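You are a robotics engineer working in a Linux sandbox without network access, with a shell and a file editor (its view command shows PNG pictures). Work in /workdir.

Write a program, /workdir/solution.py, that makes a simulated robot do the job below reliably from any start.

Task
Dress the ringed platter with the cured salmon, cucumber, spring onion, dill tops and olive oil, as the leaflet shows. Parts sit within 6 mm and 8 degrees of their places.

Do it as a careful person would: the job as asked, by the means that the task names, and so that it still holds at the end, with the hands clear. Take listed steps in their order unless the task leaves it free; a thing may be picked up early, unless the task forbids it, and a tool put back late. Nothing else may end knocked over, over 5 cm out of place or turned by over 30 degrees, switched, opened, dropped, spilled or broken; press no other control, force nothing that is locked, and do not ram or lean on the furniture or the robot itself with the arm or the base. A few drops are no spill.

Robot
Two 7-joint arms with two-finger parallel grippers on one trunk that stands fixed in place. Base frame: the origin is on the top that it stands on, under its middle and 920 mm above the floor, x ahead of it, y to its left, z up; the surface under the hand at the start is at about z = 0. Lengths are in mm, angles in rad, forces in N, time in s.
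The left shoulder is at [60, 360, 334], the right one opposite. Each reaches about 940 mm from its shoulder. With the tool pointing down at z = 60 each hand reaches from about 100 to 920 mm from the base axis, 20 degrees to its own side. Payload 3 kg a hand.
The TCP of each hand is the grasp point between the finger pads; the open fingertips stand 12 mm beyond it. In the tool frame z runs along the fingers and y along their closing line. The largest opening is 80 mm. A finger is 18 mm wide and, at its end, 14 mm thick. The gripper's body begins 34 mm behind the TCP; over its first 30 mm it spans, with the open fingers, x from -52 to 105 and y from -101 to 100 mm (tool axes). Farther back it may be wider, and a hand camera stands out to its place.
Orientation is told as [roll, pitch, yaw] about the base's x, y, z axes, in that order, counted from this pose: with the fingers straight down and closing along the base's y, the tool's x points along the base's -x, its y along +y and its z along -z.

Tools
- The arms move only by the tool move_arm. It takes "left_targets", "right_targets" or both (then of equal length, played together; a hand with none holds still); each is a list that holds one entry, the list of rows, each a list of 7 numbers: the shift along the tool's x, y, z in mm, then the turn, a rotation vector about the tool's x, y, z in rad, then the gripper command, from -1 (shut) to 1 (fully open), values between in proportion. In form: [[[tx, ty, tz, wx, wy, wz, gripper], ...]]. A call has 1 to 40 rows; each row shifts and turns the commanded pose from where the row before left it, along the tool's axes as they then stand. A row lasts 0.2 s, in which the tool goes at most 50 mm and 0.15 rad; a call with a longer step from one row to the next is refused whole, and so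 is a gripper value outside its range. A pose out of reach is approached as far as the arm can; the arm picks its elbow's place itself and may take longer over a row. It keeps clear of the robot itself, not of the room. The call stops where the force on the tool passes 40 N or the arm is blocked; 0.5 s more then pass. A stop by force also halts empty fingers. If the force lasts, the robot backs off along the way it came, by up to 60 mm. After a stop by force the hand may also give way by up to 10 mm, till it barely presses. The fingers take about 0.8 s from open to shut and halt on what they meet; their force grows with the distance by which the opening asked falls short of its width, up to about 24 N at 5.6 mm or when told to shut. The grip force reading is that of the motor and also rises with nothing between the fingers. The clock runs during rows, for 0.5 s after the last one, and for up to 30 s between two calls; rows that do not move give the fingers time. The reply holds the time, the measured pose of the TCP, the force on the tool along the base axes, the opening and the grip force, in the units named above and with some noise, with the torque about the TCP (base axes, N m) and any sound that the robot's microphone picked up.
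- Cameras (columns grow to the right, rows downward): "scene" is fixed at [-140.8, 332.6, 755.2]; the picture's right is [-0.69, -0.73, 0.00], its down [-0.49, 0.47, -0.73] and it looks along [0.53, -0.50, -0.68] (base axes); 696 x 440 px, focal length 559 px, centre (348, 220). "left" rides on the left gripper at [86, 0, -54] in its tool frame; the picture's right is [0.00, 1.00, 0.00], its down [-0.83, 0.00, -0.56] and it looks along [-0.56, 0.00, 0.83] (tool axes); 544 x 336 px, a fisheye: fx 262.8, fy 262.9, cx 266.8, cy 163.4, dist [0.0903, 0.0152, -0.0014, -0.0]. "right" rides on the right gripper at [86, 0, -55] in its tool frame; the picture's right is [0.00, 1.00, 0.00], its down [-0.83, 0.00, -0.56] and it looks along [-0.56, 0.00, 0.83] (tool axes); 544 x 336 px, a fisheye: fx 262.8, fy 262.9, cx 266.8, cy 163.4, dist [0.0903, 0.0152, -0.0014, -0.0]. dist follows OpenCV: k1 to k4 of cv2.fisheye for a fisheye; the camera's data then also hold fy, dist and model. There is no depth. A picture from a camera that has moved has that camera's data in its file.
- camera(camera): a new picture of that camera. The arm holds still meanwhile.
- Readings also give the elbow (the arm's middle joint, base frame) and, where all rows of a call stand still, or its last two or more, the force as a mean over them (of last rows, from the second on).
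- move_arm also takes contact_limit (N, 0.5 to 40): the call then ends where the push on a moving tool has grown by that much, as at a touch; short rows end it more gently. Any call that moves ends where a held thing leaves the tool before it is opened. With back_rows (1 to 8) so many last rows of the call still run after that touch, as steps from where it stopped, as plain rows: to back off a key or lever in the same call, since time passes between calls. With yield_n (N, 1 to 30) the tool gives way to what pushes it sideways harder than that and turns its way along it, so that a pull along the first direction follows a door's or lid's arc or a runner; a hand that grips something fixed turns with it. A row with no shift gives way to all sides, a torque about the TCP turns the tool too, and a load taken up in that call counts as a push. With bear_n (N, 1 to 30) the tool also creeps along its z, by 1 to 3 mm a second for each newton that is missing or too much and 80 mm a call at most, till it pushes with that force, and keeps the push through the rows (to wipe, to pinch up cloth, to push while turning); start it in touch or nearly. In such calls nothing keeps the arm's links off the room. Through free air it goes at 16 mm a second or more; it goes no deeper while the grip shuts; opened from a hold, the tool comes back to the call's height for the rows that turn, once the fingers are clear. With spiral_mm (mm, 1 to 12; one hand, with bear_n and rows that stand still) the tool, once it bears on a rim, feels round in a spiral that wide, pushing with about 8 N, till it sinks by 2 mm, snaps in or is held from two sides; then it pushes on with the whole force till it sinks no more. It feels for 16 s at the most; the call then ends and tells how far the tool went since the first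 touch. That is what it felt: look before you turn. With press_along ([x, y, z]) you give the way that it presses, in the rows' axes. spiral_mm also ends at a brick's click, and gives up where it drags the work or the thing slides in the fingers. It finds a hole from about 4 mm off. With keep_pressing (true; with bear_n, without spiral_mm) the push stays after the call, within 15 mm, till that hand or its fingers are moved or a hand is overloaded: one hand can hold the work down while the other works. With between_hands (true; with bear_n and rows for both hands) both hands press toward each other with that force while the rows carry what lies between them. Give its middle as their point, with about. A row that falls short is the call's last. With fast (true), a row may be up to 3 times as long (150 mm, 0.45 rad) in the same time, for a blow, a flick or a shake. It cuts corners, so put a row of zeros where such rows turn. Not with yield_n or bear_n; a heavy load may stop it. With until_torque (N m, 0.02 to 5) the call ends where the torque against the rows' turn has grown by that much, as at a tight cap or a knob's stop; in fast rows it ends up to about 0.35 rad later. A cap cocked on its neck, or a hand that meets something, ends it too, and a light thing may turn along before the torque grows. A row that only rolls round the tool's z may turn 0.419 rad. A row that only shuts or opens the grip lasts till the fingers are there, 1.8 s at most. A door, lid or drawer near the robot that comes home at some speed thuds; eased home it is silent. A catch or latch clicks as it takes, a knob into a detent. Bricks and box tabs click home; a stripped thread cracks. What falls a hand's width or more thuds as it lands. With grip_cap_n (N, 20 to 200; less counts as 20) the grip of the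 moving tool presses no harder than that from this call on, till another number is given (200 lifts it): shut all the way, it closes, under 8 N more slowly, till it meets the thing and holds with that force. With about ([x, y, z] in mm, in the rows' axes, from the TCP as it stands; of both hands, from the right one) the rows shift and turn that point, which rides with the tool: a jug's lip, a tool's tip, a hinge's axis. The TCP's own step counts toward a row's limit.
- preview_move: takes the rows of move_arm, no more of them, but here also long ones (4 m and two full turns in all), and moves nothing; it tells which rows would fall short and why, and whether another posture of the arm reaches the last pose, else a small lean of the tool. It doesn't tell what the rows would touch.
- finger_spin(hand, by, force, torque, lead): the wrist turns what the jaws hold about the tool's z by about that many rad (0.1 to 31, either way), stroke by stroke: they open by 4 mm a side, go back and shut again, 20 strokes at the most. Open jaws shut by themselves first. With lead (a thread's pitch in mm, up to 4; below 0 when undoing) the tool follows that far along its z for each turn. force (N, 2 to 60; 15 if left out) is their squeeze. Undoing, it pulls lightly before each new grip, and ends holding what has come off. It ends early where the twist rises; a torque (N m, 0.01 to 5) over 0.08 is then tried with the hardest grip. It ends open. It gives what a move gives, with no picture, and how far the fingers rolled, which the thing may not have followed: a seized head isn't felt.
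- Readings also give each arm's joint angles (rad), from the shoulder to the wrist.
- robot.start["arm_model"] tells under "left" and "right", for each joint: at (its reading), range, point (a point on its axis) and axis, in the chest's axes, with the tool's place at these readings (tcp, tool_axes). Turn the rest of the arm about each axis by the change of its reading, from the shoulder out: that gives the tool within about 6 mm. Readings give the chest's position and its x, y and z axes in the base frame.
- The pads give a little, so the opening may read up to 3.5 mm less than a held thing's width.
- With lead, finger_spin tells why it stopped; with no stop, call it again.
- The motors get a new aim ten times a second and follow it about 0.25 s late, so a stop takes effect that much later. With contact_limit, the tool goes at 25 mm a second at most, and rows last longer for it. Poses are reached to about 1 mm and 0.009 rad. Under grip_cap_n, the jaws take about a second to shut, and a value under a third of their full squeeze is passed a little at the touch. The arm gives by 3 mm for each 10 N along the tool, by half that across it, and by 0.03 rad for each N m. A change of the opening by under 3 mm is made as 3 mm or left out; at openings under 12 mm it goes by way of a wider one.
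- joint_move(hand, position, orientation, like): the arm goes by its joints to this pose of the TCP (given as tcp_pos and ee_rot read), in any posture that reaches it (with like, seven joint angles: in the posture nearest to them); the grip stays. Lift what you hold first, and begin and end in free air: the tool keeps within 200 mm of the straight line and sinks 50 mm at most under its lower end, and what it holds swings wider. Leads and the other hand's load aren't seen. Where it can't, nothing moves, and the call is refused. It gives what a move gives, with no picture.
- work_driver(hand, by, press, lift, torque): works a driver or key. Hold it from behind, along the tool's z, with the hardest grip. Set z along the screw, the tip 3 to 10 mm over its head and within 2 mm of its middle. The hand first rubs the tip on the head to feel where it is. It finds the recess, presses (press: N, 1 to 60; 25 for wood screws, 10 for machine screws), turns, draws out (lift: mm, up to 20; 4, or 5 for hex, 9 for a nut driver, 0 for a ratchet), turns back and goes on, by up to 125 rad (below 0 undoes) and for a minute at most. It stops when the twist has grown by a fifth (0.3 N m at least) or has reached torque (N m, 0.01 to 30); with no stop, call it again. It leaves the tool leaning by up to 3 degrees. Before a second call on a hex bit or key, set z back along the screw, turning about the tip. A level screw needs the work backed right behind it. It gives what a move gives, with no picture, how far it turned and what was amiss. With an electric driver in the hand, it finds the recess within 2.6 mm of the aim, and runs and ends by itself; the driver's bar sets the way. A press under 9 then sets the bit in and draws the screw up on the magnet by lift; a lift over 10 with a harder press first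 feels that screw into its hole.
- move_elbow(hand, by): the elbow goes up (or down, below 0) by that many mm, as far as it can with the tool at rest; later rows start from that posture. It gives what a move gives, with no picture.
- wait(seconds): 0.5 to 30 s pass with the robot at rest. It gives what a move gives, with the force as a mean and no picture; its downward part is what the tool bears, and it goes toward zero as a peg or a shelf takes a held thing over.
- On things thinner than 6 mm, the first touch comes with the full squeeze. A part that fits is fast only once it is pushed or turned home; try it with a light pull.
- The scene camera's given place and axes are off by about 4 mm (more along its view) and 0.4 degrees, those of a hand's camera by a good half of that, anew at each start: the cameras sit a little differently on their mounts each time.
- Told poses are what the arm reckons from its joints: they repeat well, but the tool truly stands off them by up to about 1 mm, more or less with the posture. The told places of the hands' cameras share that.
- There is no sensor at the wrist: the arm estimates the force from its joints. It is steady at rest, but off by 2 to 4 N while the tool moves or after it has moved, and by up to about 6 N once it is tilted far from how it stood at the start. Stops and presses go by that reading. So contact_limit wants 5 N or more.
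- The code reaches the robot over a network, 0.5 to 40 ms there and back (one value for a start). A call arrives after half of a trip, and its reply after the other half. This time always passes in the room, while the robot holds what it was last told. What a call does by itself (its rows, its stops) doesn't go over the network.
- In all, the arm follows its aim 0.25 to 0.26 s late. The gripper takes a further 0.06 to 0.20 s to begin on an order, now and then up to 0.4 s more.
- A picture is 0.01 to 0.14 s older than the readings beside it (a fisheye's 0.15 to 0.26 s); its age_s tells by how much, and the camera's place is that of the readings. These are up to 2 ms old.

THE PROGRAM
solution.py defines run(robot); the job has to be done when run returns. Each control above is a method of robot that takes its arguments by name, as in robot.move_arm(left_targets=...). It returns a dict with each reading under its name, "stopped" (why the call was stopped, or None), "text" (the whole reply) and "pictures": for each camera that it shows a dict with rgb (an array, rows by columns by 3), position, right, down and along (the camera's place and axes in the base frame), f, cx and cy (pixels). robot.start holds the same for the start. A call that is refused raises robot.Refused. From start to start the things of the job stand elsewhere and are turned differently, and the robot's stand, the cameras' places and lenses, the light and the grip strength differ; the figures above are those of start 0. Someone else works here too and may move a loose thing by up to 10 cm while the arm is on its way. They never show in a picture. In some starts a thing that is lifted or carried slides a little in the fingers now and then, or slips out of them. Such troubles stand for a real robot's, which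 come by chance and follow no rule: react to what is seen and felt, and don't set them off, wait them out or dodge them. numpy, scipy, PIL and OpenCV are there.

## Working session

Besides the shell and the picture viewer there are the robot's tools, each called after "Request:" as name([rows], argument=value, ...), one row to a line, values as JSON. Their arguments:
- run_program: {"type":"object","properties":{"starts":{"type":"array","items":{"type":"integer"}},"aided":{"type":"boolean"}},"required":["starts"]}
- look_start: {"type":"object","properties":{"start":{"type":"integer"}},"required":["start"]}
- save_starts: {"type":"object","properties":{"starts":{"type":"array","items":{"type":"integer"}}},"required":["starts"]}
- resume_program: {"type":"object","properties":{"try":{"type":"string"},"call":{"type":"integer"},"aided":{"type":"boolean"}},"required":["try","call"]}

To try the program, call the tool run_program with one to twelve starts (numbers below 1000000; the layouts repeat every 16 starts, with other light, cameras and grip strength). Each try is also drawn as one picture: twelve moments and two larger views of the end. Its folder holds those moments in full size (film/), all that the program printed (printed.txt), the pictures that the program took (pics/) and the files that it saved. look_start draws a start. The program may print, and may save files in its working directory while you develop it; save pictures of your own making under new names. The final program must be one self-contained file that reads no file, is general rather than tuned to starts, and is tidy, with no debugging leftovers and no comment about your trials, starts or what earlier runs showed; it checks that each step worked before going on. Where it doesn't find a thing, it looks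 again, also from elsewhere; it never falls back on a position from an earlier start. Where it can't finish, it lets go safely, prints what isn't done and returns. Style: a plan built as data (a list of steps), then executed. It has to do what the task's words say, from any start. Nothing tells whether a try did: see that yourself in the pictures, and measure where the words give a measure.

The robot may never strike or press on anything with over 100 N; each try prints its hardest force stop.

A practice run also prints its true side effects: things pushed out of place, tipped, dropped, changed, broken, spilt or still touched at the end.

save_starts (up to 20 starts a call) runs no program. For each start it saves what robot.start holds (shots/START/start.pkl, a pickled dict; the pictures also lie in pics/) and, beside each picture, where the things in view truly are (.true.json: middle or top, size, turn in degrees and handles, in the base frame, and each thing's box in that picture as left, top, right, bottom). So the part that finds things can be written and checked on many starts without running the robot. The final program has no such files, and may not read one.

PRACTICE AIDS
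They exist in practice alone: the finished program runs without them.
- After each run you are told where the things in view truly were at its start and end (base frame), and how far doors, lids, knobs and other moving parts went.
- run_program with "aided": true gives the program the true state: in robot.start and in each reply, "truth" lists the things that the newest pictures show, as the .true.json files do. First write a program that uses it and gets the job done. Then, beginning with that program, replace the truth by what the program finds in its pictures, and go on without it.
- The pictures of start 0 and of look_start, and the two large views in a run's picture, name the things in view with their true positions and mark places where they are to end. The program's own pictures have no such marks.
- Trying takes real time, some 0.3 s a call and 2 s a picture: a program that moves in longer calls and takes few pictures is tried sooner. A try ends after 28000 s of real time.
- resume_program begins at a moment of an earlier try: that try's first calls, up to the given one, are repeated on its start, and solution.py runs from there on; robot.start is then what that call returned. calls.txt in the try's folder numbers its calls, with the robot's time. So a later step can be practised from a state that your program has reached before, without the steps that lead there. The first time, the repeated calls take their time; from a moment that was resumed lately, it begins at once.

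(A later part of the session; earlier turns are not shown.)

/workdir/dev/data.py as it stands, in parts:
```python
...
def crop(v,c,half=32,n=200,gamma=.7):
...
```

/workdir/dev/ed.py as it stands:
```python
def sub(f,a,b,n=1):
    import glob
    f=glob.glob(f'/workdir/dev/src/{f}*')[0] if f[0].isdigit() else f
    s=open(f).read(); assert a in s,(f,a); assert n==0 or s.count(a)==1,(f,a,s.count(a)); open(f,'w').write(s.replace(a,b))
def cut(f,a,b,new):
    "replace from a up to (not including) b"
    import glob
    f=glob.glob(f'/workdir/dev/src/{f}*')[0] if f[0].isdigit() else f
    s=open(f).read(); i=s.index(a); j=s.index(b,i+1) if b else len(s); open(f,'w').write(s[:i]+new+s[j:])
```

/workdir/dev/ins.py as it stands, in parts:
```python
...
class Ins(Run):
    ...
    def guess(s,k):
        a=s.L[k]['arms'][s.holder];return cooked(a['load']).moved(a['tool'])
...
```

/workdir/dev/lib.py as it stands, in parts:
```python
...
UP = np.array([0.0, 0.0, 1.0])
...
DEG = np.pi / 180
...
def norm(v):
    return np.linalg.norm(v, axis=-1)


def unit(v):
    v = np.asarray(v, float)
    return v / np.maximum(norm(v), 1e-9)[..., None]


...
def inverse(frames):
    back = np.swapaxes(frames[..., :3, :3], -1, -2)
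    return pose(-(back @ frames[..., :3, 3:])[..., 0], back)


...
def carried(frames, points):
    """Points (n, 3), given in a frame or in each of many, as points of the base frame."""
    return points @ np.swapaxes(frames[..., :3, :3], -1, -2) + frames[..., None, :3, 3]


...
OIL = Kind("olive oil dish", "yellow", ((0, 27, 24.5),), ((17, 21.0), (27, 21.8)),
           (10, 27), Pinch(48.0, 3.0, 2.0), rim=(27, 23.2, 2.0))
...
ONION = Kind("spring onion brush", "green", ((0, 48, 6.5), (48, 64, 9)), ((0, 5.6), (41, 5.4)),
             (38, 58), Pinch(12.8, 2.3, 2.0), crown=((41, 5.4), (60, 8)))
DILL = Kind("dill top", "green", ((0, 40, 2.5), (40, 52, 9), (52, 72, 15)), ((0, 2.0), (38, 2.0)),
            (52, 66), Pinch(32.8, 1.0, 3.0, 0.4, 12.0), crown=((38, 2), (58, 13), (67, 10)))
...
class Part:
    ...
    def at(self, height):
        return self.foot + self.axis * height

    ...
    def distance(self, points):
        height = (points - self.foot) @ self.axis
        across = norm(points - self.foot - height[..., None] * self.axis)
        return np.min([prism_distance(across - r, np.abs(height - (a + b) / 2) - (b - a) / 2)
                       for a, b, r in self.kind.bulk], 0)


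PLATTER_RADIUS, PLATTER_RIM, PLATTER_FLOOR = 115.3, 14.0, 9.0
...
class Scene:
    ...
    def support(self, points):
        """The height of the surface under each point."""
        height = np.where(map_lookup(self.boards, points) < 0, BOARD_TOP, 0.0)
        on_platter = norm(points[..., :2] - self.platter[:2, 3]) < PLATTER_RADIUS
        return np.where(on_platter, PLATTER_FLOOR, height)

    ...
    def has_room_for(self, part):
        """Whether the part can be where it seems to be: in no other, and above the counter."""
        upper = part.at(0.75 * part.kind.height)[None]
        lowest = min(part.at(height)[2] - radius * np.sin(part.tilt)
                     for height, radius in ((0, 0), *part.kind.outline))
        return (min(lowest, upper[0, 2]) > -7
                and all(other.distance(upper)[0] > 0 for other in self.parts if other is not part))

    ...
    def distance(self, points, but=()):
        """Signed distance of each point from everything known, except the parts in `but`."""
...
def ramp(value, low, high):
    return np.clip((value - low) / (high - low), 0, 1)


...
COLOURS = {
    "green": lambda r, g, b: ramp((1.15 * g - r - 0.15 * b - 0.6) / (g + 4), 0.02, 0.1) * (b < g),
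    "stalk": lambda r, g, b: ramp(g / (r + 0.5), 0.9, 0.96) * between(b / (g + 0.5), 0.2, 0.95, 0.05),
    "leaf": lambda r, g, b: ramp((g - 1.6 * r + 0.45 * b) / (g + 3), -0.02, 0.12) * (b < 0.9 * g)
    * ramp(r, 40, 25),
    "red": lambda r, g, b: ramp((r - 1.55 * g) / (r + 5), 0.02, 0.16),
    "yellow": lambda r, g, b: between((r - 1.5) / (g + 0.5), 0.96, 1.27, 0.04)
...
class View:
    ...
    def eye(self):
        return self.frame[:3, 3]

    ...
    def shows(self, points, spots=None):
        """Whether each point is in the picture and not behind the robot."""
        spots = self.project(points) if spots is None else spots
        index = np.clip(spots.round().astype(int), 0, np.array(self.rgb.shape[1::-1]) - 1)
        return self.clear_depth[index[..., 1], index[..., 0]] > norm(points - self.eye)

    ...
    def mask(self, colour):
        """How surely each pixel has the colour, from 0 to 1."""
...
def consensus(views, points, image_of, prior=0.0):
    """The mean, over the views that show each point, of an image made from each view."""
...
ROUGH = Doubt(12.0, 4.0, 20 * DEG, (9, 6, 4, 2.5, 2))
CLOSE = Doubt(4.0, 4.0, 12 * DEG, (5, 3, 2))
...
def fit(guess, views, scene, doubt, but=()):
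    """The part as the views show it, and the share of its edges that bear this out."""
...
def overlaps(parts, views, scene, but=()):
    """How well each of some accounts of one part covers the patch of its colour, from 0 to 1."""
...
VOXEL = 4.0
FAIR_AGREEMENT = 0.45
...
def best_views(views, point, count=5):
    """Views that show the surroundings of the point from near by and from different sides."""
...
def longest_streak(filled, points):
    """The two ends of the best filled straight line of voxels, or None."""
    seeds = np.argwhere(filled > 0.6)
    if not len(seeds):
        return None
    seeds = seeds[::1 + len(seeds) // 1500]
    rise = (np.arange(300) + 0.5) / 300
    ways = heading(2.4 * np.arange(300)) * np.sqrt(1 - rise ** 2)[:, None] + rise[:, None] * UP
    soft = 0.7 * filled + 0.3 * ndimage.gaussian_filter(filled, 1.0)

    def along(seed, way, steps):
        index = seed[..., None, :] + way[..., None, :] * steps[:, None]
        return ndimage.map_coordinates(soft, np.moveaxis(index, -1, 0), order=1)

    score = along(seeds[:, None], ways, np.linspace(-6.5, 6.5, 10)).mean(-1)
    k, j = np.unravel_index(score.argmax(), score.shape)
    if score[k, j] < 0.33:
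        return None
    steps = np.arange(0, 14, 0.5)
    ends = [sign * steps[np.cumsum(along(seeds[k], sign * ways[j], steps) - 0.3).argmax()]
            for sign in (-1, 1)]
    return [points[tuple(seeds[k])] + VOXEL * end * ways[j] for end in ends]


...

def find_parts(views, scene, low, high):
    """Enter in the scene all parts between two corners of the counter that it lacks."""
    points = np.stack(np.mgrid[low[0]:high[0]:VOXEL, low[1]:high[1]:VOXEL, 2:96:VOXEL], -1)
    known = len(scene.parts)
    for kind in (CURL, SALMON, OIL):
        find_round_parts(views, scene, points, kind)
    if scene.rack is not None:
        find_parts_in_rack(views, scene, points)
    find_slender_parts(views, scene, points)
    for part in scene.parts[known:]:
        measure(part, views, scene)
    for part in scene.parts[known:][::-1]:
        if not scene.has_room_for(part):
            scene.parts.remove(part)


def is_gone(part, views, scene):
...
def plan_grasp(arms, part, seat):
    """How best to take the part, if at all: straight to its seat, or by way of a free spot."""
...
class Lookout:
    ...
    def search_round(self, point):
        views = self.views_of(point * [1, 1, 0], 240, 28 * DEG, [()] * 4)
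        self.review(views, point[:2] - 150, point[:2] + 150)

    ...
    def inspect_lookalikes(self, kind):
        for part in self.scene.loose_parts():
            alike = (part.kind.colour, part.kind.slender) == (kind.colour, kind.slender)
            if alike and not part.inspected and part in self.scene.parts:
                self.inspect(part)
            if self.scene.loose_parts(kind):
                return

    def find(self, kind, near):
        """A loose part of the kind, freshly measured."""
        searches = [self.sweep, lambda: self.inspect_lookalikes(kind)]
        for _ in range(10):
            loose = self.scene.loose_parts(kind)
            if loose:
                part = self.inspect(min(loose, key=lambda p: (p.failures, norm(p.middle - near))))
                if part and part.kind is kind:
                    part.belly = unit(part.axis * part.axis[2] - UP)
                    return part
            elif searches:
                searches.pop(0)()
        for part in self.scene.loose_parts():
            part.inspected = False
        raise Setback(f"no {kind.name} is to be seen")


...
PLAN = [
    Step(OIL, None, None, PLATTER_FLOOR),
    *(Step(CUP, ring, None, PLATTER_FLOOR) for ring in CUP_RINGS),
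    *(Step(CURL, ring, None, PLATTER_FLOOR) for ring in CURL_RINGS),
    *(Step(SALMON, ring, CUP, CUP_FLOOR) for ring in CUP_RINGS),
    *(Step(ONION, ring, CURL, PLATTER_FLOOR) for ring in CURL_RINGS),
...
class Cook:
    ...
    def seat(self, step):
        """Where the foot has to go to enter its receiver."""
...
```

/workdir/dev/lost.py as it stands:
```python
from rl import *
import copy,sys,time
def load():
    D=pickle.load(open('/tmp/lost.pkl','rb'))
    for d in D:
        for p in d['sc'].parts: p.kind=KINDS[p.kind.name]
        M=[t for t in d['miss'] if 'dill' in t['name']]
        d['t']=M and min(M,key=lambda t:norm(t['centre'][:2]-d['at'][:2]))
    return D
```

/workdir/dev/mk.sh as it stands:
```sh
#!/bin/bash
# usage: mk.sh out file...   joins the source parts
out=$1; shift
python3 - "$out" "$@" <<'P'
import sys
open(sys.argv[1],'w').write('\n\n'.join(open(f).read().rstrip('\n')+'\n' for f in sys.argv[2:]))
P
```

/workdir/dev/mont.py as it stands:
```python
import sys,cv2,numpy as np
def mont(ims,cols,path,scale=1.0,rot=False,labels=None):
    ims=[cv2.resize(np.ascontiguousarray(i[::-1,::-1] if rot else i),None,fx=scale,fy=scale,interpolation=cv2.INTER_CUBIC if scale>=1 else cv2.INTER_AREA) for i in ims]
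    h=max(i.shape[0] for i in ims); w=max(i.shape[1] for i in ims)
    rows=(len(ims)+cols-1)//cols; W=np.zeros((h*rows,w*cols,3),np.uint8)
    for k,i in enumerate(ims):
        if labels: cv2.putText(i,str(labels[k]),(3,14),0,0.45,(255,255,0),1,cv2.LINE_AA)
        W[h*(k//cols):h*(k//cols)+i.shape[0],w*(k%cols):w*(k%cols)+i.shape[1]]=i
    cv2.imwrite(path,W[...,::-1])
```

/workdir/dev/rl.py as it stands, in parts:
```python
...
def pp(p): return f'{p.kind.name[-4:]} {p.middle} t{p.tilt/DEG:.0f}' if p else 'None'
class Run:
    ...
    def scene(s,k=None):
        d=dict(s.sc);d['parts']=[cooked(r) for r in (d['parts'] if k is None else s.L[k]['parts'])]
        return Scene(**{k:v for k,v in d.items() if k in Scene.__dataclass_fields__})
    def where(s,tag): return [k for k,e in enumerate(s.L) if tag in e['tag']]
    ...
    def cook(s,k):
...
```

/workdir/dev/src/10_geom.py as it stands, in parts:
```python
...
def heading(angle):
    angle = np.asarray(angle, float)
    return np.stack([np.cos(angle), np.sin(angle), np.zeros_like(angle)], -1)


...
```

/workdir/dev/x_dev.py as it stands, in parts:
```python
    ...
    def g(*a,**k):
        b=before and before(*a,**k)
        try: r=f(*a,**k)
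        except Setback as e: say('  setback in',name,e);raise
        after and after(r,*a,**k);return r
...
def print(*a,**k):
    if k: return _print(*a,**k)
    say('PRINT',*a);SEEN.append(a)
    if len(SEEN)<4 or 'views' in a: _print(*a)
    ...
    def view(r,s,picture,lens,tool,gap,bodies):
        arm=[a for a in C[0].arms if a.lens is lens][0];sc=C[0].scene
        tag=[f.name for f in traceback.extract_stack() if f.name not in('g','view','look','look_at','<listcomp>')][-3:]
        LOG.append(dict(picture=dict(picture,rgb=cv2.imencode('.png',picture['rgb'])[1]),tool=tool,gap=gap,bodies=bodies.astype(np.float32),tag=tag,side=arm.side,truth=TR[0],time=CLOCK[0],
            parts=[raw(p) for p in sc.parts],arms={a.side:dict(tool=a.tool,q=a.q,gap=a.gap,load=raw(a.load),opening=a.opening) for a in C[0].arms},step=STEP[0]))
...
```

View /workdir/v/a.png

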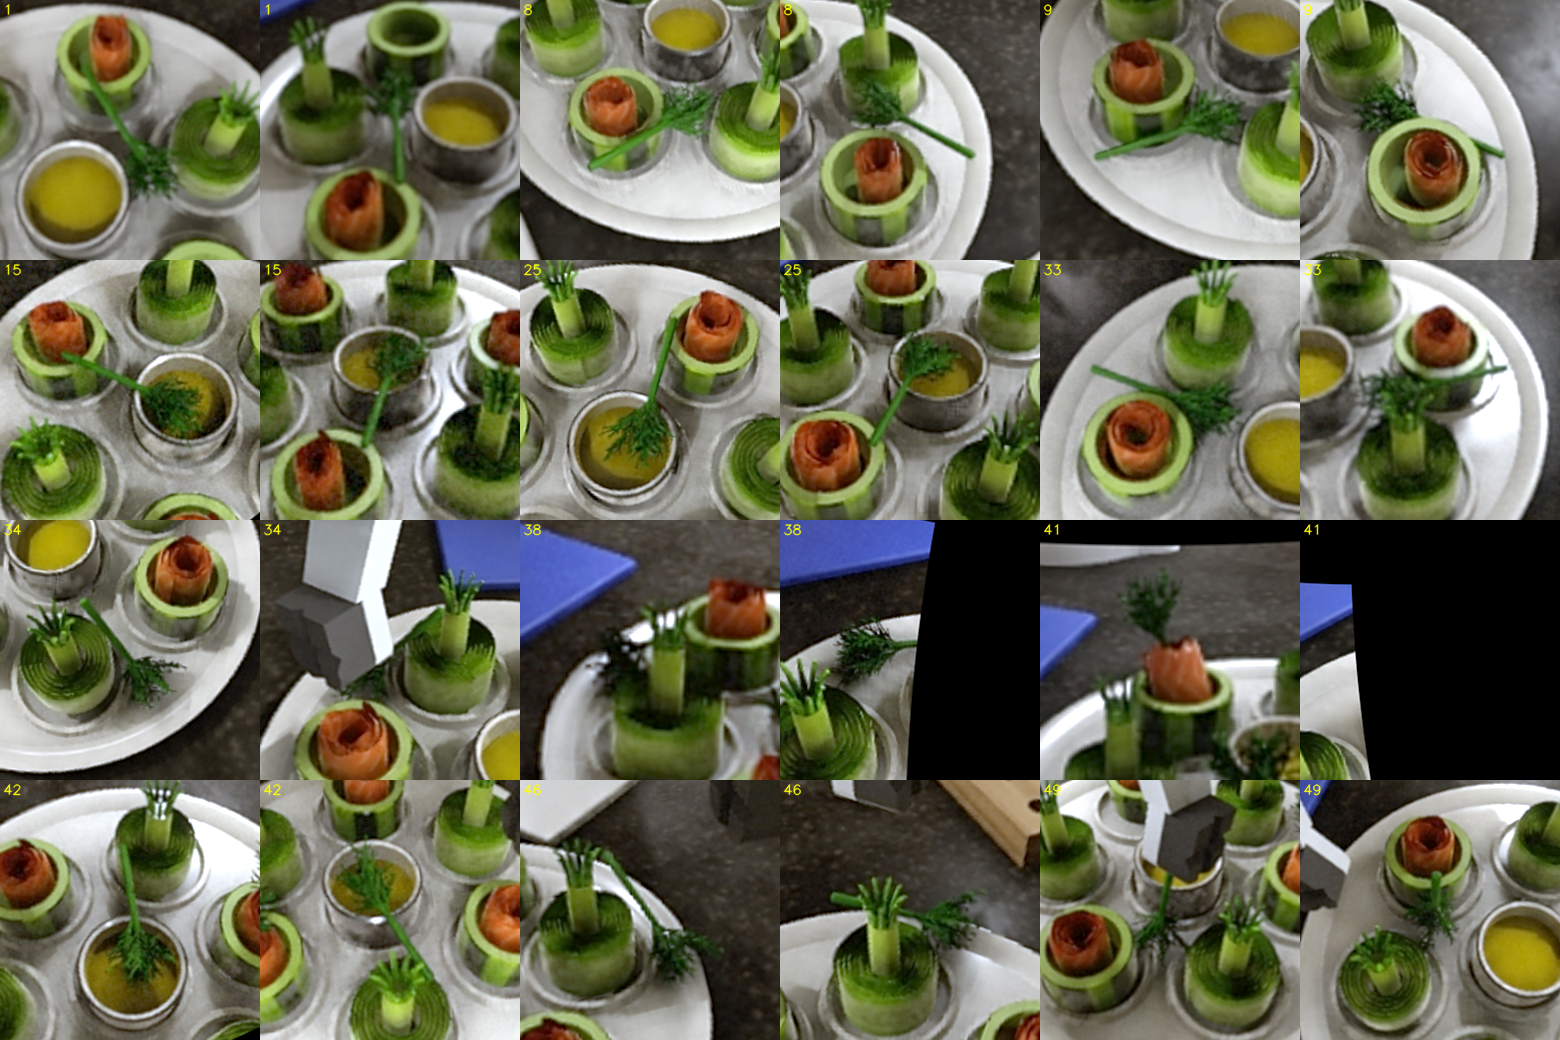

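```bash
cd /workdir/dev; cat > t80.py <<'E'
from lost import *
COLOURS['dill']=lambda r,g,b: ramp((g-1.6*r+0.45*b)/(g+3),0.12,0.26)*(b<0.9*g)
def find_fallen_dills(views, scene, points):
    filled = np.zeros(points.shape[:-1])
    open_ = norm(points[..., :2] - scene.platter[:2, 3]) < PLATTER_RADIUS + 30
    for part in scene.parts:
        open_[open_] = part.distance(points[open_]) > (4 if part.kind.slender else -4)
    open_ &= points[...,2]>PLATTER_FLOOR
    filled[open_] = consensus(views, points[open_], lambda view: cv2.dilate(view.mask("dill"), np.ones((3, 3))), prior=0.3)**2
    while (ends := longest_streak(filled, points)) is not None:
        middle, axis = np.mean(ends, 0), unit(ends[1] - ends[0] + 1e-3 * UP)
        near = best_views(views, middle)
        kind=replace(DILL,colour='dill')
        guesses = [Part(kind, head - way * (kind.height + 1), way) for head, way in zip(ends, (-axis, axis))]
        guesses = [fit(guess, near, scene, ROUGH, scene.parts)[0] for guess in guesses]
        guesses = [replace(guess, foot=guess.at(shift)) for guess in guesses for shift in range(-32, 25, 4)]
        cover = overlaps(guesses, near, scene, scene.parts)
        part, agreement = fit(guesses[cover.argmax()], near, scene, CLOSE, scene.parts)
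        streak = Part(ONION, middle - axis * ONION.height / 2, axis)
        filled *= streak.distance(points) > 1
        print('   streak',round(norm(ends[1]-ends[0])),'cover %.2f agr %.2f'%(cover.max(),agreement),(part.middle-c).round(),round(part.tilt/DEG),scene.has_room_for(part))
        if agreement > FAIR_AGREEMENT and cover.max()>.3:
            scene.parts.append(replace(part,kind=DILL))
            filled *= part.distance(points) > 4
D=load();ims=[];labs=[]
for n in (1,8,9,15,25,33,34,38,41,42,46,49,59):
    d=D[n];sc=d['sc'];k=len(sc.parts);c=np.array(d['t']['centre'] if d['t'] else (304,-321,23));t=time.time()
    low,high=d['at'][:2]-150,d['at'][:2]+150
    points = np.stack(np.mgrid[low[0]:high[0]:VOXEL, low[1]:high[1]:VOXEL, 2:96:VOXEL], -1)
    print(n,d['t'] and d['t']['tilt'])
    find_fallen_dills(d['vs'],sc,points);print('  ',len(sc.parts)-k,round(time.time()-t,1))
E
python3 t80.py; cat data.py | head -60
```

```text
1 99
   streak 52 cover 0.39 agr 0.61 [-4.  1.  2.] 99 True
   1 0.4
8 104
   streak 62 cover 0.36 agr 0.62 [-2. -2.  2.] 105 True
   1 0.4
9 78
   streak 36 cover 0.35 agr 0.00 [ 10. -28. -16.] 34 False
   0 0.3
15 96
   streak 62 cover 0.45 agr 0.83 [-2. -3. -0.] 95 True
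   1 0.4
25 96
   streak 50 cover 0.43 agr 0.76 [-0. -2.  2.] 95 True
   1 0.4
33 107
   streak 36 cover 0.40 agr 0.00 [  1. -21. -31.] 17 False
   streak 30 cover 0.33 agr 0.00 [ 13. -17. -28.] 13 False
   0 0.5
34 147
   streak 56 cover 0.32 agr 0.65 [-2. -2. -4.] 149 True
   1 0.4
38 77
   0 0.1
41 31
   0 0.1
42 93
   streak 64 cover 0.40 agr 0.65 [-1.  2. -2.] 92 True
   1 0.4
46 116
   streak 32 cover 0.31 agr 0.12 [ 15.  10. -34.] 41 False
   0 0.3
49 172
   streak 54 cover 0.26 agr 0.47 [2. 6. 7.] 170 True
   0 0.3
59 []
   streak 46 cover 0.25 agr 0.00 [ 19.  20. -20.] 21 False
   0 0.3
import pickle,numpy as np
RUNS=[16,18,19,22,23,24,25,27,28,30]
def load(s): return pickle.load(open(f'/workdir/runs/010_start{s}/log.pkl','rb'))
import lib
def views(s):
    L,T=load(s);lens={}
    for e in L:
        lens.setdefault(e['side'],lib.Lens(e['picture']))
        e['v']=lib.View(e['picture'],lens[e['side']],e['tool'],e['gap'],e['bodies'])
    return L,T,lens
def ready(s):
    L,T,lens=views(s)
    P=np.array([t for t in T if 'platter' in t['name']][0]['centre'])
    V=[e['v'] for e in L if e['tag'] in ('survey','cal')]
    m,r=lib.fit_rim(V,P,list(lens.values()))
    for l in lens.values(): l.white=lib.platter_white([v for v in V if v.lens is l],m)
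    return L,T,m
import cv2
def crop(v,c,half=32,n=200,gamma=.7):
    "upright virtual picture centred on c"
    d=lib.unit(c-v.eye);r=lib.unit(np.cross(d,lib.UP));u=np.cross(d,r)
    a,b=np.meshgrid(np.linspace(-half,half,n),np.linspace(-half,half,n))
    uv=v.project(c+a[...,None]*r+b[...,None]*u).astype(np.float32)
    im=cv2.remap(v.rgb,uv[...,0],uv[...,1],cv2.INTER_CUBIC)
    im=(255*np.clip(im/v.lens.white*.8,0,1)**gamma).astype(np.uint8)
    def to(p):
        q=p-v.eye;q=q*(np.linalg.norm(c-v.eye)/(q@d))[...,None]
        return np.stack([q@r,q@u],-1)/(2*half)*(n-1)+(n-1)/2
    return im,to
def scene_of(s):
    L,T,m=ready(s);sc=lib.Scene(platter=lib.pose(m),columns=[np.array([60,360.]),np.array([60,-360.])])
    sv=[e['v'] for e in L if e['tag']=='survey'];V=[e['v'] for e in L if isinstance(e['tag'],str)]
    for d in lib.find_discs(sv):
        if lib.norm(d-m)>150:
            c,r=lib.fit_rim(sv,d);sc.plates.append((c[:2],r,lib.PLATE_TOP))
    sc.leaflet=lib.find_leaflet(sv,m)
    W=[e['v'] for e in L if e['tag'] in('survey','sweep')]
    sc.rack=lib.find_rack(W,sc);lib.map_surfaces(W,sc)
    return L,T,sc,V
def compare(parts,T,only=None):
    out=[];T=[t for t in T if 'platter' not in t['name']];used=set()
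    for p in parts:
        d=[np.linalg.norm(p.middle-t['centre']) for t in T];k=int(np.argmin(d));t=T[k]
        if d[k]>25 and p.kind is lib.OIL: continue
        if d[k]>25: out.append(f"  EXTRA {p.kind.name} {p.middle.round()} t{np.degrees(p.tilt):.0f} a{getattr(p,'agreement',0):.2f}");continue
        used.add(k);bad=p.kind.name[-4:]!=t['name'][-4:]
        if bad or d[k]>(6 if p.kind is lib.DILL else 2) or abs(np.degrees(p.tilt)-t['tilt'])>4 or getattr(p,'agreement',1)<.6:
            out.append(f"  {'WRONG ' if bad else ''}{p.kind.name} {t['centre']} err {(p.middle-t['centre']).round(1)} tilt {np.degrees(p.tilt):.0f}/{t['tilt']} a{getattr(p,'agreement',0):.2f} {np.round(100*getattr(p,'cover',0))}")
    out+=[f"  MISSED {t['name']} {t['centre']} t{t['tilt']}" for k,t in enumerate(T) if k not in used and (only is None or only(t))]
    return out
KIND={'cucumber cup':lib.CUP,'cucumber ribbon curl':lib.CURL,'salmon roll':lib.SALMON,'spring onion brush':lib.ONION,'dill top':lib.DILL,'olive oil dish':lib.OIL}
def overlay(v,p,sc,half=None,n=200,mask=False,but=()):
    half=half or (42 if p.kind.slender else 34)
    if mask:
        keep=v.rgb;v.rgb=(v.mask(p.kind.colour)[...,None]*v.lens.white).astype(np.uint8)
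    im,to=crop(v,p.middle,half,n)
    if mask: v.rgb=keep;return im
    e=lib.seen_edges(p,v,sc,3,[p,*but])
    for q,w in zip(to(lib.carried(p.frame,e.points)),e.weights): cv2.circle(im,tuple((q*8).round().astype(int).tolist()),5,(255,0,255) if w>.5 else (0,160,255),-1,cv2.LINE_AA,3)
    for h,r in p.kind.crown:
```

```bash
cd /workdir/dev; cat src/10_geom.py | sed -n 1,103p; cat > t80.py <<'E'
from lost import *
COLOURS['dill']=lambda r,g,b: ramp((g-1.6*r+0.45*b)/(g+3),0.12,0.26)*(b<0.9*g)
def directions(count):
    rise = (np.arange(count) + 0.5) / count
    return heading(2.4 * np.arange(count)) * np.sqrt(1 - rise ** 2)[:, None] + rise[:, None] * UP
def find_fallen_dill(views, scene, points):
    def shown(points):
        return consensus(views, points, lambda view: cv2.dilate(view.mask("dill"), np.ones((3, 3))), prior=0.3)**2
    filled = np.zeros(points.shape[:-1])
    open_ = norm(points[..., :2] - scene.platter[:2, 3]) < PLATTER_RADIUS + 10
    for part in scene.parts:
        open_[open_] = part.distance(points[open_]) > (6 if part.kind.slender else -12 if part.kind is OIL else 0)
    open_ &= points[...,2]>PLATTER_FLOOR
    filled[open_] = shown(points[open_])
    bulk=ndimage.gaussian_filter(filled,1.8)
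    head=points.reshape(-1,3)[bulk.argmax()]
    kind=replace(DILL,colour='dill');near=best_views(views,head)
    heads=points[norm(points-head)<6]
    ways=np.vstack([directions(600),-directions(600)])
    score=shown(heads[:,None,None]+ways[:,None]*np.arange(28,57,4)[:,None]).mean(-1)
    k,j=np.unravel_index(score.argmax(),score.shape)
    guess=Part(kind,heads[k]+58*ways[j],-ways[j])
    part, agreement = fit(guess, near, scene, CLOSE, scene.parts)
    guesses = [replace(part, foot=part.at(shift)) for shift in range(-12, 13, 3)]
    cover = overlaps(guesses, near, scene, scene.parts)
    part2, agreement2 = fit(guesses[cover.argmax()], near, scene, CLOSE, scene.parts)
    print('   bulk %.2f score %.2f agr %.2f'%(bulk.max(),score.max(),agreement),(part.middle-c).round(),round(part.tilt/DEG),scene.has_room_for(part),'| %.2f %.2f'%(cover.max(),agreement2),(part2.middle-c).round(),round(part2.tilt/DEG))
D=load();ims=[];labs=[]
on=(1,8,9,15,25,33,34,38,41,42,46,49,59)
for n in on+tuple(n for n in range(len(D)) if n not in on):
    d=D[n];sc=d['sc'];k=len(sc.parts);c=np.array(d['t']['centre'] if d['t'] else (304,-321,23));t=time.time()
    low,high=d['at'][:2]-150,d['at'][:2]+150
    if n not in on:
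        if norm(d['at'][:2]-sc.platter[:2,3])>130: continue
        find_parts(d['vs'],sc,low,high)
    points = np.stack(np.mgrid[low[0]:high[0]:VOXEL, low[1]:high[1]:VOXEL, 2:96:VOXEL], -1)
    print(n,d['t'] and d['t']['tilt'],end='')
    find_fallen_dill(d['vs'],sc,points)
E
python3 t80.py
```

```text
# ---------------------------------------------------------------- geometry


def norm(v):
    return np.linalg.norm(v, axis=-1)


def unit(v):
    v = np.asarray(v, float)
    return v / np.maximum(norm(v), 1e-9)[..., None]


def angle_between(a, b):
    return np.arccos(np.clip(np.sum(unit(a) * unit(b), axis=-1), -1, 1))


def heading(angle):
    angle = np.asarray(angle, float)
    return np.stack([np.cos(angle), np.sin(angle), np.zeros_like(angle)], -1)


def circle(radius, height, count):
    return radius * heading(np.arange(count) * 2 * np.pi / count) + height * UP


def turn(axis, angle):
    """Rotation matrices about one unit axis, for an angle or an array of angles."""
    k = np.cross(np.eye(3), axis)
    angle = np.asarray(angle, float)[..., None, None]
    return np.eye(3) + np.sin(angle) * k + (1 - np.cos(angle)) * (k @ k)


def swing(a, b):
    """The least rotation that takes direction a to direction b."""
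    axis = np.cross(a, b)
    if norm(axis) < 1e-6:
        axis = np.cross(a, np.eye(3)[np.argmin(np.abs(a))])
    return turn(unit(axis), angle_between(a, b))


def attitude(yaw, lean):
    """The tool's axes: pointing down, then leaning so that its camera rises, then turned."""
    return turn(UP, yaw) @ DOWNWARD @ turn(np.eye(3)[1], lean)


def pose(position=(0, 0, 0), rotation=np.eye(3)):
    position, rotation = np.asarray(position, float), np.asarray(rotation, float)
    result = np.zeros(np.broadcast_shapes(position.shape[:-1], rotation.shape[:-2]) + (4, 4))
    result[..., :3, :3], result[..., :3, 3], result[..., 3, 3] = rotation, position, 1
    return result


def inverse(frames):
    back = np.swapaxes(frames[..., :3, :3], -1, -2)
    return pose(-(back @ frames[..., :3, 3:])[..., 0], back)


def shifted(frames, by):
    return pose(frames[..., :3, 3] + by, frames[..., :3, :3])


def carried(frames, points):
    """Points (n, 3), given in a frame or in each of many, as points of the base frame."""
    return points @ np.swapaxes(frames[..., :3, :3], -1, -2) + frames[..., None, :3, 3]


def rotation_vector(matrix):
    return Rotation.from_matrix(matrix).as_rotvec()


def rotation_matrix(vector):
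    return Rotation.from_rotvec(vector).as_matrix()


def batches(values, size):
    return [values[k:k + size] for k in range(0, len(values), size)]


def beads(capsules):
    """Balls (x, y, z, radius) that fill capsules given as (from, to, radius)."""
    rows = []
    for a, b, radius in capsules:
        count = 2 + int(norm(np.subtract(b, a)) / max(0.7 * radius, 4))
        rows += [(*point, radius) for point in np.linspace(a, b, count)]
    return np.array(rows)


def prism_distance(sideways, upward):
    """Signed distance from a prism, from the signed distances across it and along it."""
    outside = np.hypot(np.maximum(sideways, 0), np.maximum(upward, 0))
    return outside + np.minimum(np.maximum(sideways, upward), 0)


def rectangle_distance(points, sides):
    return prism_distance(np.abs(points[..., 0]) - sides[0] / 2,
                          np.abs(points[..., 1]) - sides[1] / 2)


def ball_gap(a, radii_a, b, radii_b):
    """The least gap between two sets of balls; a holds one set for each posture."""
    square = (a * a).sum(-1)[..., None] + (b * b).sum(-1)[..., None, :]
    square = square - 2 * a @ np.swapaxes(b, -1, -2)
    return ((np.sqrt(np.maximum(square, 0)) - radii_b).min(-1) - radii_a).min(-1)
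1 99   bulk 0.36 score 0.58 agr 0.61 [-3.  1.  2.] 99 True | 0.39 0.61 [-4.  1.  2.] 99
8 104   bulk 0.35 score 0.77 agr 0.62 [-2. -2.  2.] 104 True | 0.38 0.62 [-2. -2.  2.] 105
9 78   bulk 0.39 score 0.46 agr 0.49 [-2. -1. -0.] 80 True | 0.38 0.50 [-2. -2. -1.] 82
15 96   bulk 0.43 score 0.83 agr 0.83 [-2. -3. -1.] 96 True | 0.47 0.83 [-2. -3. -0.] 95
25 96   bulk 0.40 score 0.86 agr 0.75 [-0. -3.  2.] 96 True | 0.44 0.76 [-0. -2.  2.] 95
33 107   bulk 0.47 score 0.52 agr 0.53 [-3. -1. -0.] 106 True | 0.46 0.53 [-3. -1. -0.] 105
34 147   bulk 0.26 score 0.71 agr 0.66 [-2. -2. -3.] 149 True | 0.32 0.65 [-2. -2. -4.] 149
38 77   bulk 0.14 score 0.27 agr 0.22 [31. 15. 29.] 123 True | 0.18 0.22 [29. 20. 31.] 122
41 31   bulk 0.16 score 0.49 agr 0.34 [ 60. 128. -14.] 150 True | 0.22 0.32 [ 61. 127. -15.] 153
42 93   bulk 0.38 score 0.68 agr 0.65 [-1.  2. -2.] 92 True | 0.41 0.65 [-1.  2. -2.] 92
46 116   bulk 0.39 score 0.61 agr 0.59 [-0. -0. -3.] 116 True | 0.38 0.59 [-0. -0. -3.] 116
49 172   bulk 0.26 score 0.65 agr 0.73 [-3.  0. -1.] 172 True | 0.34 0.73 [-3.  0. -1.] 172
59 []   bulk 0.37 score 0.48 agr 0.41 [ 3. -0. -4.] 90 True | 0.34 0.41 [ 3. -0. -4.] 89
0 []   bulk 0.05 score 0.15 agr 0.13 [105. 277.  81.] 151 True | 0.07 0.16 [104. 277.  81.] 147
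4 78   bulk 0.12 score 0.30 agr 0.79 [ 236. -185.   13.] 67 True | 0.10 0.30 [ 247. -181.    8.] 67
5 78   bulk 0.11 score 0.31 agr 0.41 [ 39. 310. 103.] 144 True | 0.12 0.39 [ 42. 313. 109.] 144
16 96   bulk 0.45 score 0.86 agr 0.79 [-2. -3. -0.] 96 True | 0.48 0.79 [-2. -3. -0.] 96
17 96   bulk 0.45 score 0.86 agr 0.78 [-2. -3. -0.] 96 True | 0.48 0.78 [-2. -3. -0.] 96
18 96   bulk 0.43 score 0.86 agr 0.79 [-2. -3. -1.] 96 True | 0.47 0.79 [-2. -3. -1.] 97
19 96   bulk 0.45 score 0.85 agr 0.79 [-2. -3. -0.] 95 True | 0.47 0.79 [-2. -3. -0.] 96
20 91   bulk 0.47 score 0.86 agr 0.69 [-1. -3. -1.] 91 True | 0.43 0.69 [-1. -3. -1.] 91
21 []   bulk 0.05 score 0.13 agr 0.17 [ 84. 270.  88.] 133 True | 0.06 0.30 [ 81. 262.  97.] 128
23 78   bulk 0.08 score 0.31 agr 0.33 [-78. 321.  16.] 36 False | 0.20 0.00 [-79. 328.   6.] 36
24 78   bulk 0.12 score 0.67 agr 0.49 [-44. 353. -12.] 54 False | 0.18 0.49 [-42. 361. -13.] 47
37 78   bulk 0.18 score 0.60 agr 0.51 [196. -96.  70.] 135 True | 0.30 0.55 [188. -98.  78.] 135
43 103   bulk 0.09 score 0.70 agr 0.50 [-245.   -5.    6.] 54 False | 0.14 0.44 [-254.   -6.   -2.] 56
44 122   bulk 0.17 score 0.44 agr 0.41 [-51. -22.  85.] 152 True | 0.19 0.41 [-51. -22.  85.] 152
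45 103   bulk 0.06 score 0.28 agr 0.29 [-240.   24.   57.] 41 True | 0.04 0.31 [-245.   18.   48.] 41
51 []   bulk 0.10 score 0.24 agr 0.16 [ 23. 300.  54.] 35 True | 0.08 0.18 [ 23. 309.  45.] 28
52 []   bulk 0.22 score 0.59 agr 0.55 [140.  53.  89.] 143 True | 0.27 0.56 [140.  54.  90.] 143
53 []   bulk 0.07 score 0.34 agr 0.29 [-27. 211.  77.] 126 True | 0.06 0.37 [-24. 205.  80.] 127
```

```bash
cd /workdir/dev; cat > e.py <<'E'
from ed import *
sub('10','''def turn(axis, angle):''','''def upward_directions(count):
    """Directions spread evenly over the upper half of a sphere."""
    rise = (np.arange(count) + 0.5) / count
    return heading(2.4 * np.arange(count)) * np.sqrt(1 - rise ** 2)[:, None] + rise[:, None] * UP


def turn(axis, angle):''')
sub('54','''    rise = (np.arange(300) + 0.5) / 300
    ways = heading(2.4 * np.arange(300)) * np.sqrt(1 - rise ** 2)[:, None] + rise[:, None] * UP
''','''    ways = upward_directions(300)
''')
sub('40','''    "red": lambda''','''    "dill": lambda r, g, b: ramp((g - 1.6 * r + 0.45 * b) / (g + 3), 0.12, 0.26) * (b < 0.9 * g),
    "red": lambda''')
sub('54','''def find_parts(views, scene, low, high):''','''def find_fallen_dill(views, scene, points):
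    """Enter in the scene a dill top that lies among the parts on the platter.

    There only its bluer green tells it apart: first its head, then the stem that leaves it.
    """
    def filled(places):
        return consensus(views, places, lambda view: cv2.dilate(view.mask("dill"), None), 0.3) ** 2

    free = (scene.support(points) == PLATTER_FLOOR) & (np.abs(points[..., 2] - 32) < 23)
    for part in scene.parts:
        if part.kind is not OIL:
            free[free] = part.distance(points[free]) > 6 * part.kind.slender
    bulk = np.zeros(free.shape)
    bulk[free] = filled(points[free])
    bulk = ndimage.gaussian_filter(bulk, 1.8)
    if bulk.max() < 0.2:
        return
    head = points.reshape(-1, 3)[bulk.argmax()]
    heads = points[norm(points - head) < 6]
    axes = np.vstack([sign * upward_directions(600) for sign in (-1, 1)])
    stem = filled(heads[:, None, None] - axes[:, None] * np.arange(28, 57, 4)[:, None]).mean(-1)
    k, j = np.unravel_index(stem.argmax(), stem.shape)
    guess = Part(replace(DILL, colour="dill"), heads[k] - 58 * axes[j], axes[j])
    part, agreement = fit(guess, best_views(views, head), scene, CLOSE, scene.parts)
    if min(stem[k, j], agreement) > 0.35 and scene.has_room_for(part):
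        scene.parts.append(replace(part, kind=DILL))


def find_parts(views, scene, low, high):''')
sub('54','''        if not scene.has_room_for(part):
            scene.parts.remove(part)
''','''        if not scene.has_room_for(part):
            scene.parts.remove(part)
    find_fallen_dill(views, scene, points)
''')
sub('80','''        searches = [self.sweep, lambda: self.inspect_lookalikes(kind)]
''','''        searches = [self.sweep, lambda: self.inspect_lookalikes(kind),
                    lambda: self.search_round(self.scene.platter[:3, 3])]
''')
E
python3 e.py; ./mk.sh lib.py src/*.py; cat t77.py; cat > t81.py <<'E'
from lost import *
D=load();print(D[1].keys())
for n,d in enumerate(D):
    sc=d['sc'];k=len(sc.parts);c=np.array(d['t']['centre'] if d['t'] else (304,-321,23));t=time.time()
    if norm(d['at'][:2]-sc.platter[:2,3])>130: continue
    find_parts(d['vs'],sc,d['at'][:2]-150,d['at'][:2]+150)
    print(n,d['t'] and d['t']['tilt'],round(norm(c[:2]-sc.platter[:2,3])),[(p.kind.name[-4:],(p.middle-c).round(),round(p.tilt/DEG)) for p in sc.parts[k:]])
E
python3 t81.py
```

```text
import sys
from rl import *
D=[]
for d in sorted([f[:-7] for f in glob.glob('/workdir/runs/0[56][0-9]_start*/dev.txt')]):
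    name=d.split('/')[-2]
    if name<"053": continue
    if 'search' not in open(d+'dev.txt').read(): continue
    try: r=Run(name)
    except Exception: continue
    for k in [k for k,e in enumerate(r.L[:-4]) if 'search_round' in e['tag'] and 'search_round' not in r.L[k-1]['tag']]:
        sc=r.scene(k);T={tuple(t['centre']):t for i in range(4) for t in r.L[k+i]['truth']}
        miss=[t for c,t in T.items() if 'platter' not in t['name'] and not any(p.kind.name[-4:]==t['name'][-4:] and norm(p.middle-c)<14 for p in sc.parts)]
        j=max(i for i in range(k) if any(a['load'] for a in r.L[i]['arms'].values()));a=[a for a in r.L[j]['arms'].values() if a['load']][0]
        D.append(dict(name=name[:3]+'_'+name[-3:],k=k,sc=sc,vs=[r.view(k+i) for i in range(4)],miss=miss,at=cooked(a['load']).moved(a['tool']).middle))
        if len(D)>50: print(len(D)-1,D[-1]['name'],k,a['load'][0][-4:],D[-1]['at'].round(),[(t['name'][-4:],t['centre'],t['tilt'],round(norm(t['centre'][:2]-sc.platter[:2,3]))) for t in miss])
pickle.dump(D,open('/tmp/lost.pkl','wb'))
dict_keys(['name', 'k', 'sc', 'vs', 'miss', 'at', 't'])
0 [] 201 []
1 99 37 [(' top', array([-3.,  1.,  2.]), 99)]
4 78 214 []
5 78 270 []
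8 104 75 [(' top', array([-2., -1.,  2.]), 105)]
9 78 70 [(' top', array([-2., -1., -0.]), 80)]
15 96 26 [(' top', array([-2., -3., -1.]), 96)]
16 96 26 [(' top', array([-2., -3., -0.]), 96)]
17 96 26 [(' top', array([-2., -3., -0.]), 96)]
18 96 26 [(' top', array([-2., -3., -1.]), 96)]
19 96 26 [(' top', array([-2., -3., -0.]), 95)]
20 91 24 [(' top', array([-1., -3., -1.]), 91)]
21 [] 206 []
23 78 291 []
24 78 292 []
25 96 26 [(' top', array([-0., -3.,  2.]), 96)]
33 107 60 [(' top', array([-3., -2.,  2.]), 102)]
34 147 77 [(' top', array([-2., -2., -3.]), 149)]
37 78 145 [(' top', array([ 2., -2., -0.]), 82)]
42 93 22 [(' top', array([-1.,  2., -2.]), 92)]
43 103 180 [(' top', array([-1.,  2., -3.]), 103)]
44 122 168 [(' top', array([-1.,  3., -2.]), 122)]
45 103 177 [(' top', array([ 2.,  1., -3.]), 104)]
46 116 97 [(' top', array([-0., -0., -3.]), 116)]
49 172 47 [(' top', array([-3.,  0., -1.]), 172)]
51 [] 201 [(' cup', array([-22., 309.,   1.]), 10)]
52 [] 46 [(' cup', array([  3., -31.,   4.]), 1)]
53 [] 206 [('dish', array([157., 101., -10.]), 0)]
59 [] 46 [(' top', array([ 3., -0., -4.]), 90)]
```

```bash
cd /workdir/dev; cat > t82.py <<'E'
from lost import *
D=load()
for n in (1,8,9,15,20,25,33,34,42,46,49,59):
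    d=D[n];sc=d['sc'];k=len(sc.parts);t=time.time()
    find_parts(d['vs'],sc,d['at'][:2]-150,d['at'][:2]+150)
    r=Run(glob.glob(f"/workdir/runs/{d['name'][:3]}_*{d['name'][-3:]}")[0].split('/')[-1]);c=r.cook(d['k']);p=sc.parts[-1];c.scene.parts.append(p)
    p.belly=unit(p.axis*p.axis[2]-UP);step=PLAN[r.L[d['k']]['step']]
    for cr in (False,True):
        c.scene.cramped=cr;g=plan_grasp(c.arms,p,c.seat(step))
        if g: break
    if g:
        tl=g.approach.tool;h=carried(inverse(p.frame),tl[None,:3,3])[0]
    print(n,round(p.tilt/DEG),cr,g and (g.arm.side,type(g.goal).__name__,round(g.cost,1),g.holds.pinch.width,round(h[2]),round(norm(h[:2]))),round(time.time()-t))
E
OMP_NUM_THREADS=1 python3 t82.py &
cat > t83.py <<'E'
from rl import *
n=0
for s in range(220,232):
    r=Run(f'064_start{s}');K=r.where('inspect')
    for k in [k for k in K if k-1 not in K]:
        sc=r.scene(k+3);vs=[r.view(k+i) for i in range(3)];m=sc.platter[:3,3]
        if norm(vs[0].eye[:2]-m[:2])>400: continue
        low,high=m[:2]-125,m[:2]+125;n+=1
        points = np.stack(np.mgrid[low[0]:high[0]:VOXEL, low[1]:high[1]:VOXEL, 2:96:VOXEL], -1);j=len(sc.parts)
        find_fallen_dill(vs,sc,points)
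        if len(sc.parts)>j: print('FP',s,k,pp(sc.parts[-1]))
    for tag in ('look_over_platter','sweep'):
      K=r.where(tag)
      for k in [k for k in K if k+1 not in K]:
        vs=[r.view(i) for i in K if k-10<i<=k];sc=r.scene(min(k+1,len(r.L)-1));j=len(sc.parts);find_fallen_dill(vs,sc,points);n+=1
        if len(sc.parts)>j: print('FP',tag,s,k,pp(sc.parts[-1]))
print(n)
E
OMP_NUM_THREADS=1 python3 t83.py; wait
```

```text
FP 220 94  top [ 475.8 -110.5   39. ] t61
FP 220 104  top [465.7 -87.5  45.6] t67
FP 220 114  top [ 269.7 -107.6   23. ] t114
FP 220 134  top [ 374.3 -172.5   21.3] t120
FP 220 187  top [ 277.3 -179.8   43.5] t107
FP 222 72  top [ 397.7 -114.8   34.3] t136
FP 222 165  top [ 319.6 -141.7   35.1] t114
FP 224 34  top [ 427.2 -251.5   56.7] t107
FP 225 209  top [ 377.5 -237.8   43.2] t94
FP 226 32  top [431.  -84.7  51.9] t103
FP 226 84  top [441.5 -80.4  54.7] t107
FP 226 94  top [425.8 -52.   52.7] t104
FP 226 175  top [261.9 -80.8  32. ] t113
FP 228 236  top [363.1 -84.9  38.6] t129
FP 229 92  top [ 366.2 -163.5   29.9] t120
FP 230 22  top [ 409.  -266.4   49.2] t110
FP 230 203  top [ 406.5 -262.7   46.2] t117
FP 230 333  top [ 307.3 -321.7   20.3] t86
251
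1 99 False ('right', 'Stopover', np.float64(9.7), 4.0, 28, 8) 20
8 105 False ('left', 'Stopover', np.float64(9.8), 34.8, 57, 4) 14
9 80 True None 27
15 96 False ('left', 'Stopover', np.float64(9.3), 4.0, 22, 9) 19
20 91 False ('right', 'Stopover', np.float64(10.9), 4.0, 25, 8) 20
25 96 False ('right', 'Stopover', np.float64(12.1), 34.8, 56, 6) 12
33 102 False ('right', 'Stopover', np.float64(15.3), 4.0, 4, 9) 23
34 149 False ('right', 'Stopover', np.float64(10.0), 4.0, 28, 8) 12
42 92 False ('right', 'Stopover', np.float64(11.1), 4.0, 22, 9) 21
46 116 False ('right', 'Stopover', np.float64(8.3), 34.8, 57, 4) 9
49 172 False ('right', 'Stopover', np.float64(11.1), 4.0, 28, 6) 23
59 90 True None 27
```

```bash
cd /workdir/dev; cat > e.py <<'E'
from ed import *
sub('54','''    for part in scene.parts:
        if part.kind is not OIL:
            free[free]''','''    free[free] = sum(view.shows(points[free]) for view in views) > 2
    for part in scene.parts:
        if part.kind is not OIL:
            free[free]''')
E
python3 e.py; ./mk.sh lib.py src/*.py; OMP_NUM_THREADS=1 python3 t81.py > /tmp/o1 & OMP_NUM_THREADS=1 python3 t83.py; wait; cat /tmp/o1
```

```text
FP 230 333  top [ 307.3 -321.7   20.3] t86
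251
dict_keys(['name', 'k', 'sc', 'vs', 'miss', 'at', 't'])
0 [] 201 []
1 99 37 [(' top', array([-3.,  1.,  2.]), 99)]
4 78 214 []
5 78 270 []
8 104 75 [(' top', array([-2., -1.,  2.]), 105)]
9 78 70 [(' top', array([-2., -1., -0.]), 80)]
15 96 26 [(' top', array([-2., -3., -1.]), 96)]
16 96 26 [(' top', array([-2., -3., -0.]), 96)]
17 96 26 [(' top', array([-2., -3., -0.]), 96)]
18 96 26 [(' top', array([-2., -3., -1.]), 96)]
19 96 26 [(' top', array([-2., -3., -0.]), 95)]
20 91 24 [(' top', array([-1., -3., -1.]), 91)]
21 [] 206 []
23 78 291 []
24 78 292 []
25 96 26 [(' top', array([-0., -3.,  2.]), 96)]
33 107 60 [(' top', array([-3., -2.,  2.]), 102)]
34 147 77 [(' top', array([-2., -2., -3.]), 149)]
37 78 145 [(' top', array([ 2., -2., -0.]), 82)]
42 93 22 [(' top', array([-1.,  2., -2.]), 92)]
43 103 180 [(' top', array([-1.,  2., -3.]), 103)]
44 122 168 [(' top', array([-1.,  3., -2.]), 122)]
45 103 177 [(' top', array([ 2.,  1., -3.]), 104)]
46 116 97 [(' top', array([-0., -0., -3.]), 116)]
49 172 47 [(' top', array([-3.,  0., -1.]), 172)]
51 [] 201 [(' cup', array([-22., 309.,   1.]), 10)]
52 [] 46 [(' cup', array([  3., -31.,   4.]), 1)]
53 [] 206 [('dish', array([157., 101., -10.]), 0)]
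59 [] 46 [(' top', array([ 3., -0., -4.]), 90)]
```

```bash
cd /workdir/dev; cat > t84.py <<'E'
from lost import *
D=load();ims=[]
for n in (9,59):
    d=D[n];sc=d['sc'];find_parts(d['vs'],sc,d['at'][:2]-150,d['at'][:2]+150);p=sc.parts[-1];print(p.foot,p.at(38),p.at(58),sc.platter[:3,3])
    for v in d['vs']: ims.append(crop(v,p.middle,58,360)[0])
mont(ims,4,'../v/a.png')
E
python3 t84.py
```

```text
[289.5 -38.5  13.2] [296.1 -75.3  20. ] [299.5 -94.7  23.5] [ 349.3 -120.2    0. ]
[ 295.2 -355.2   18.8] [ 307.4 -319.2   18.9] [ 313.9 -300.3   18.9] [ 350.1 -320.6    0. ]
```

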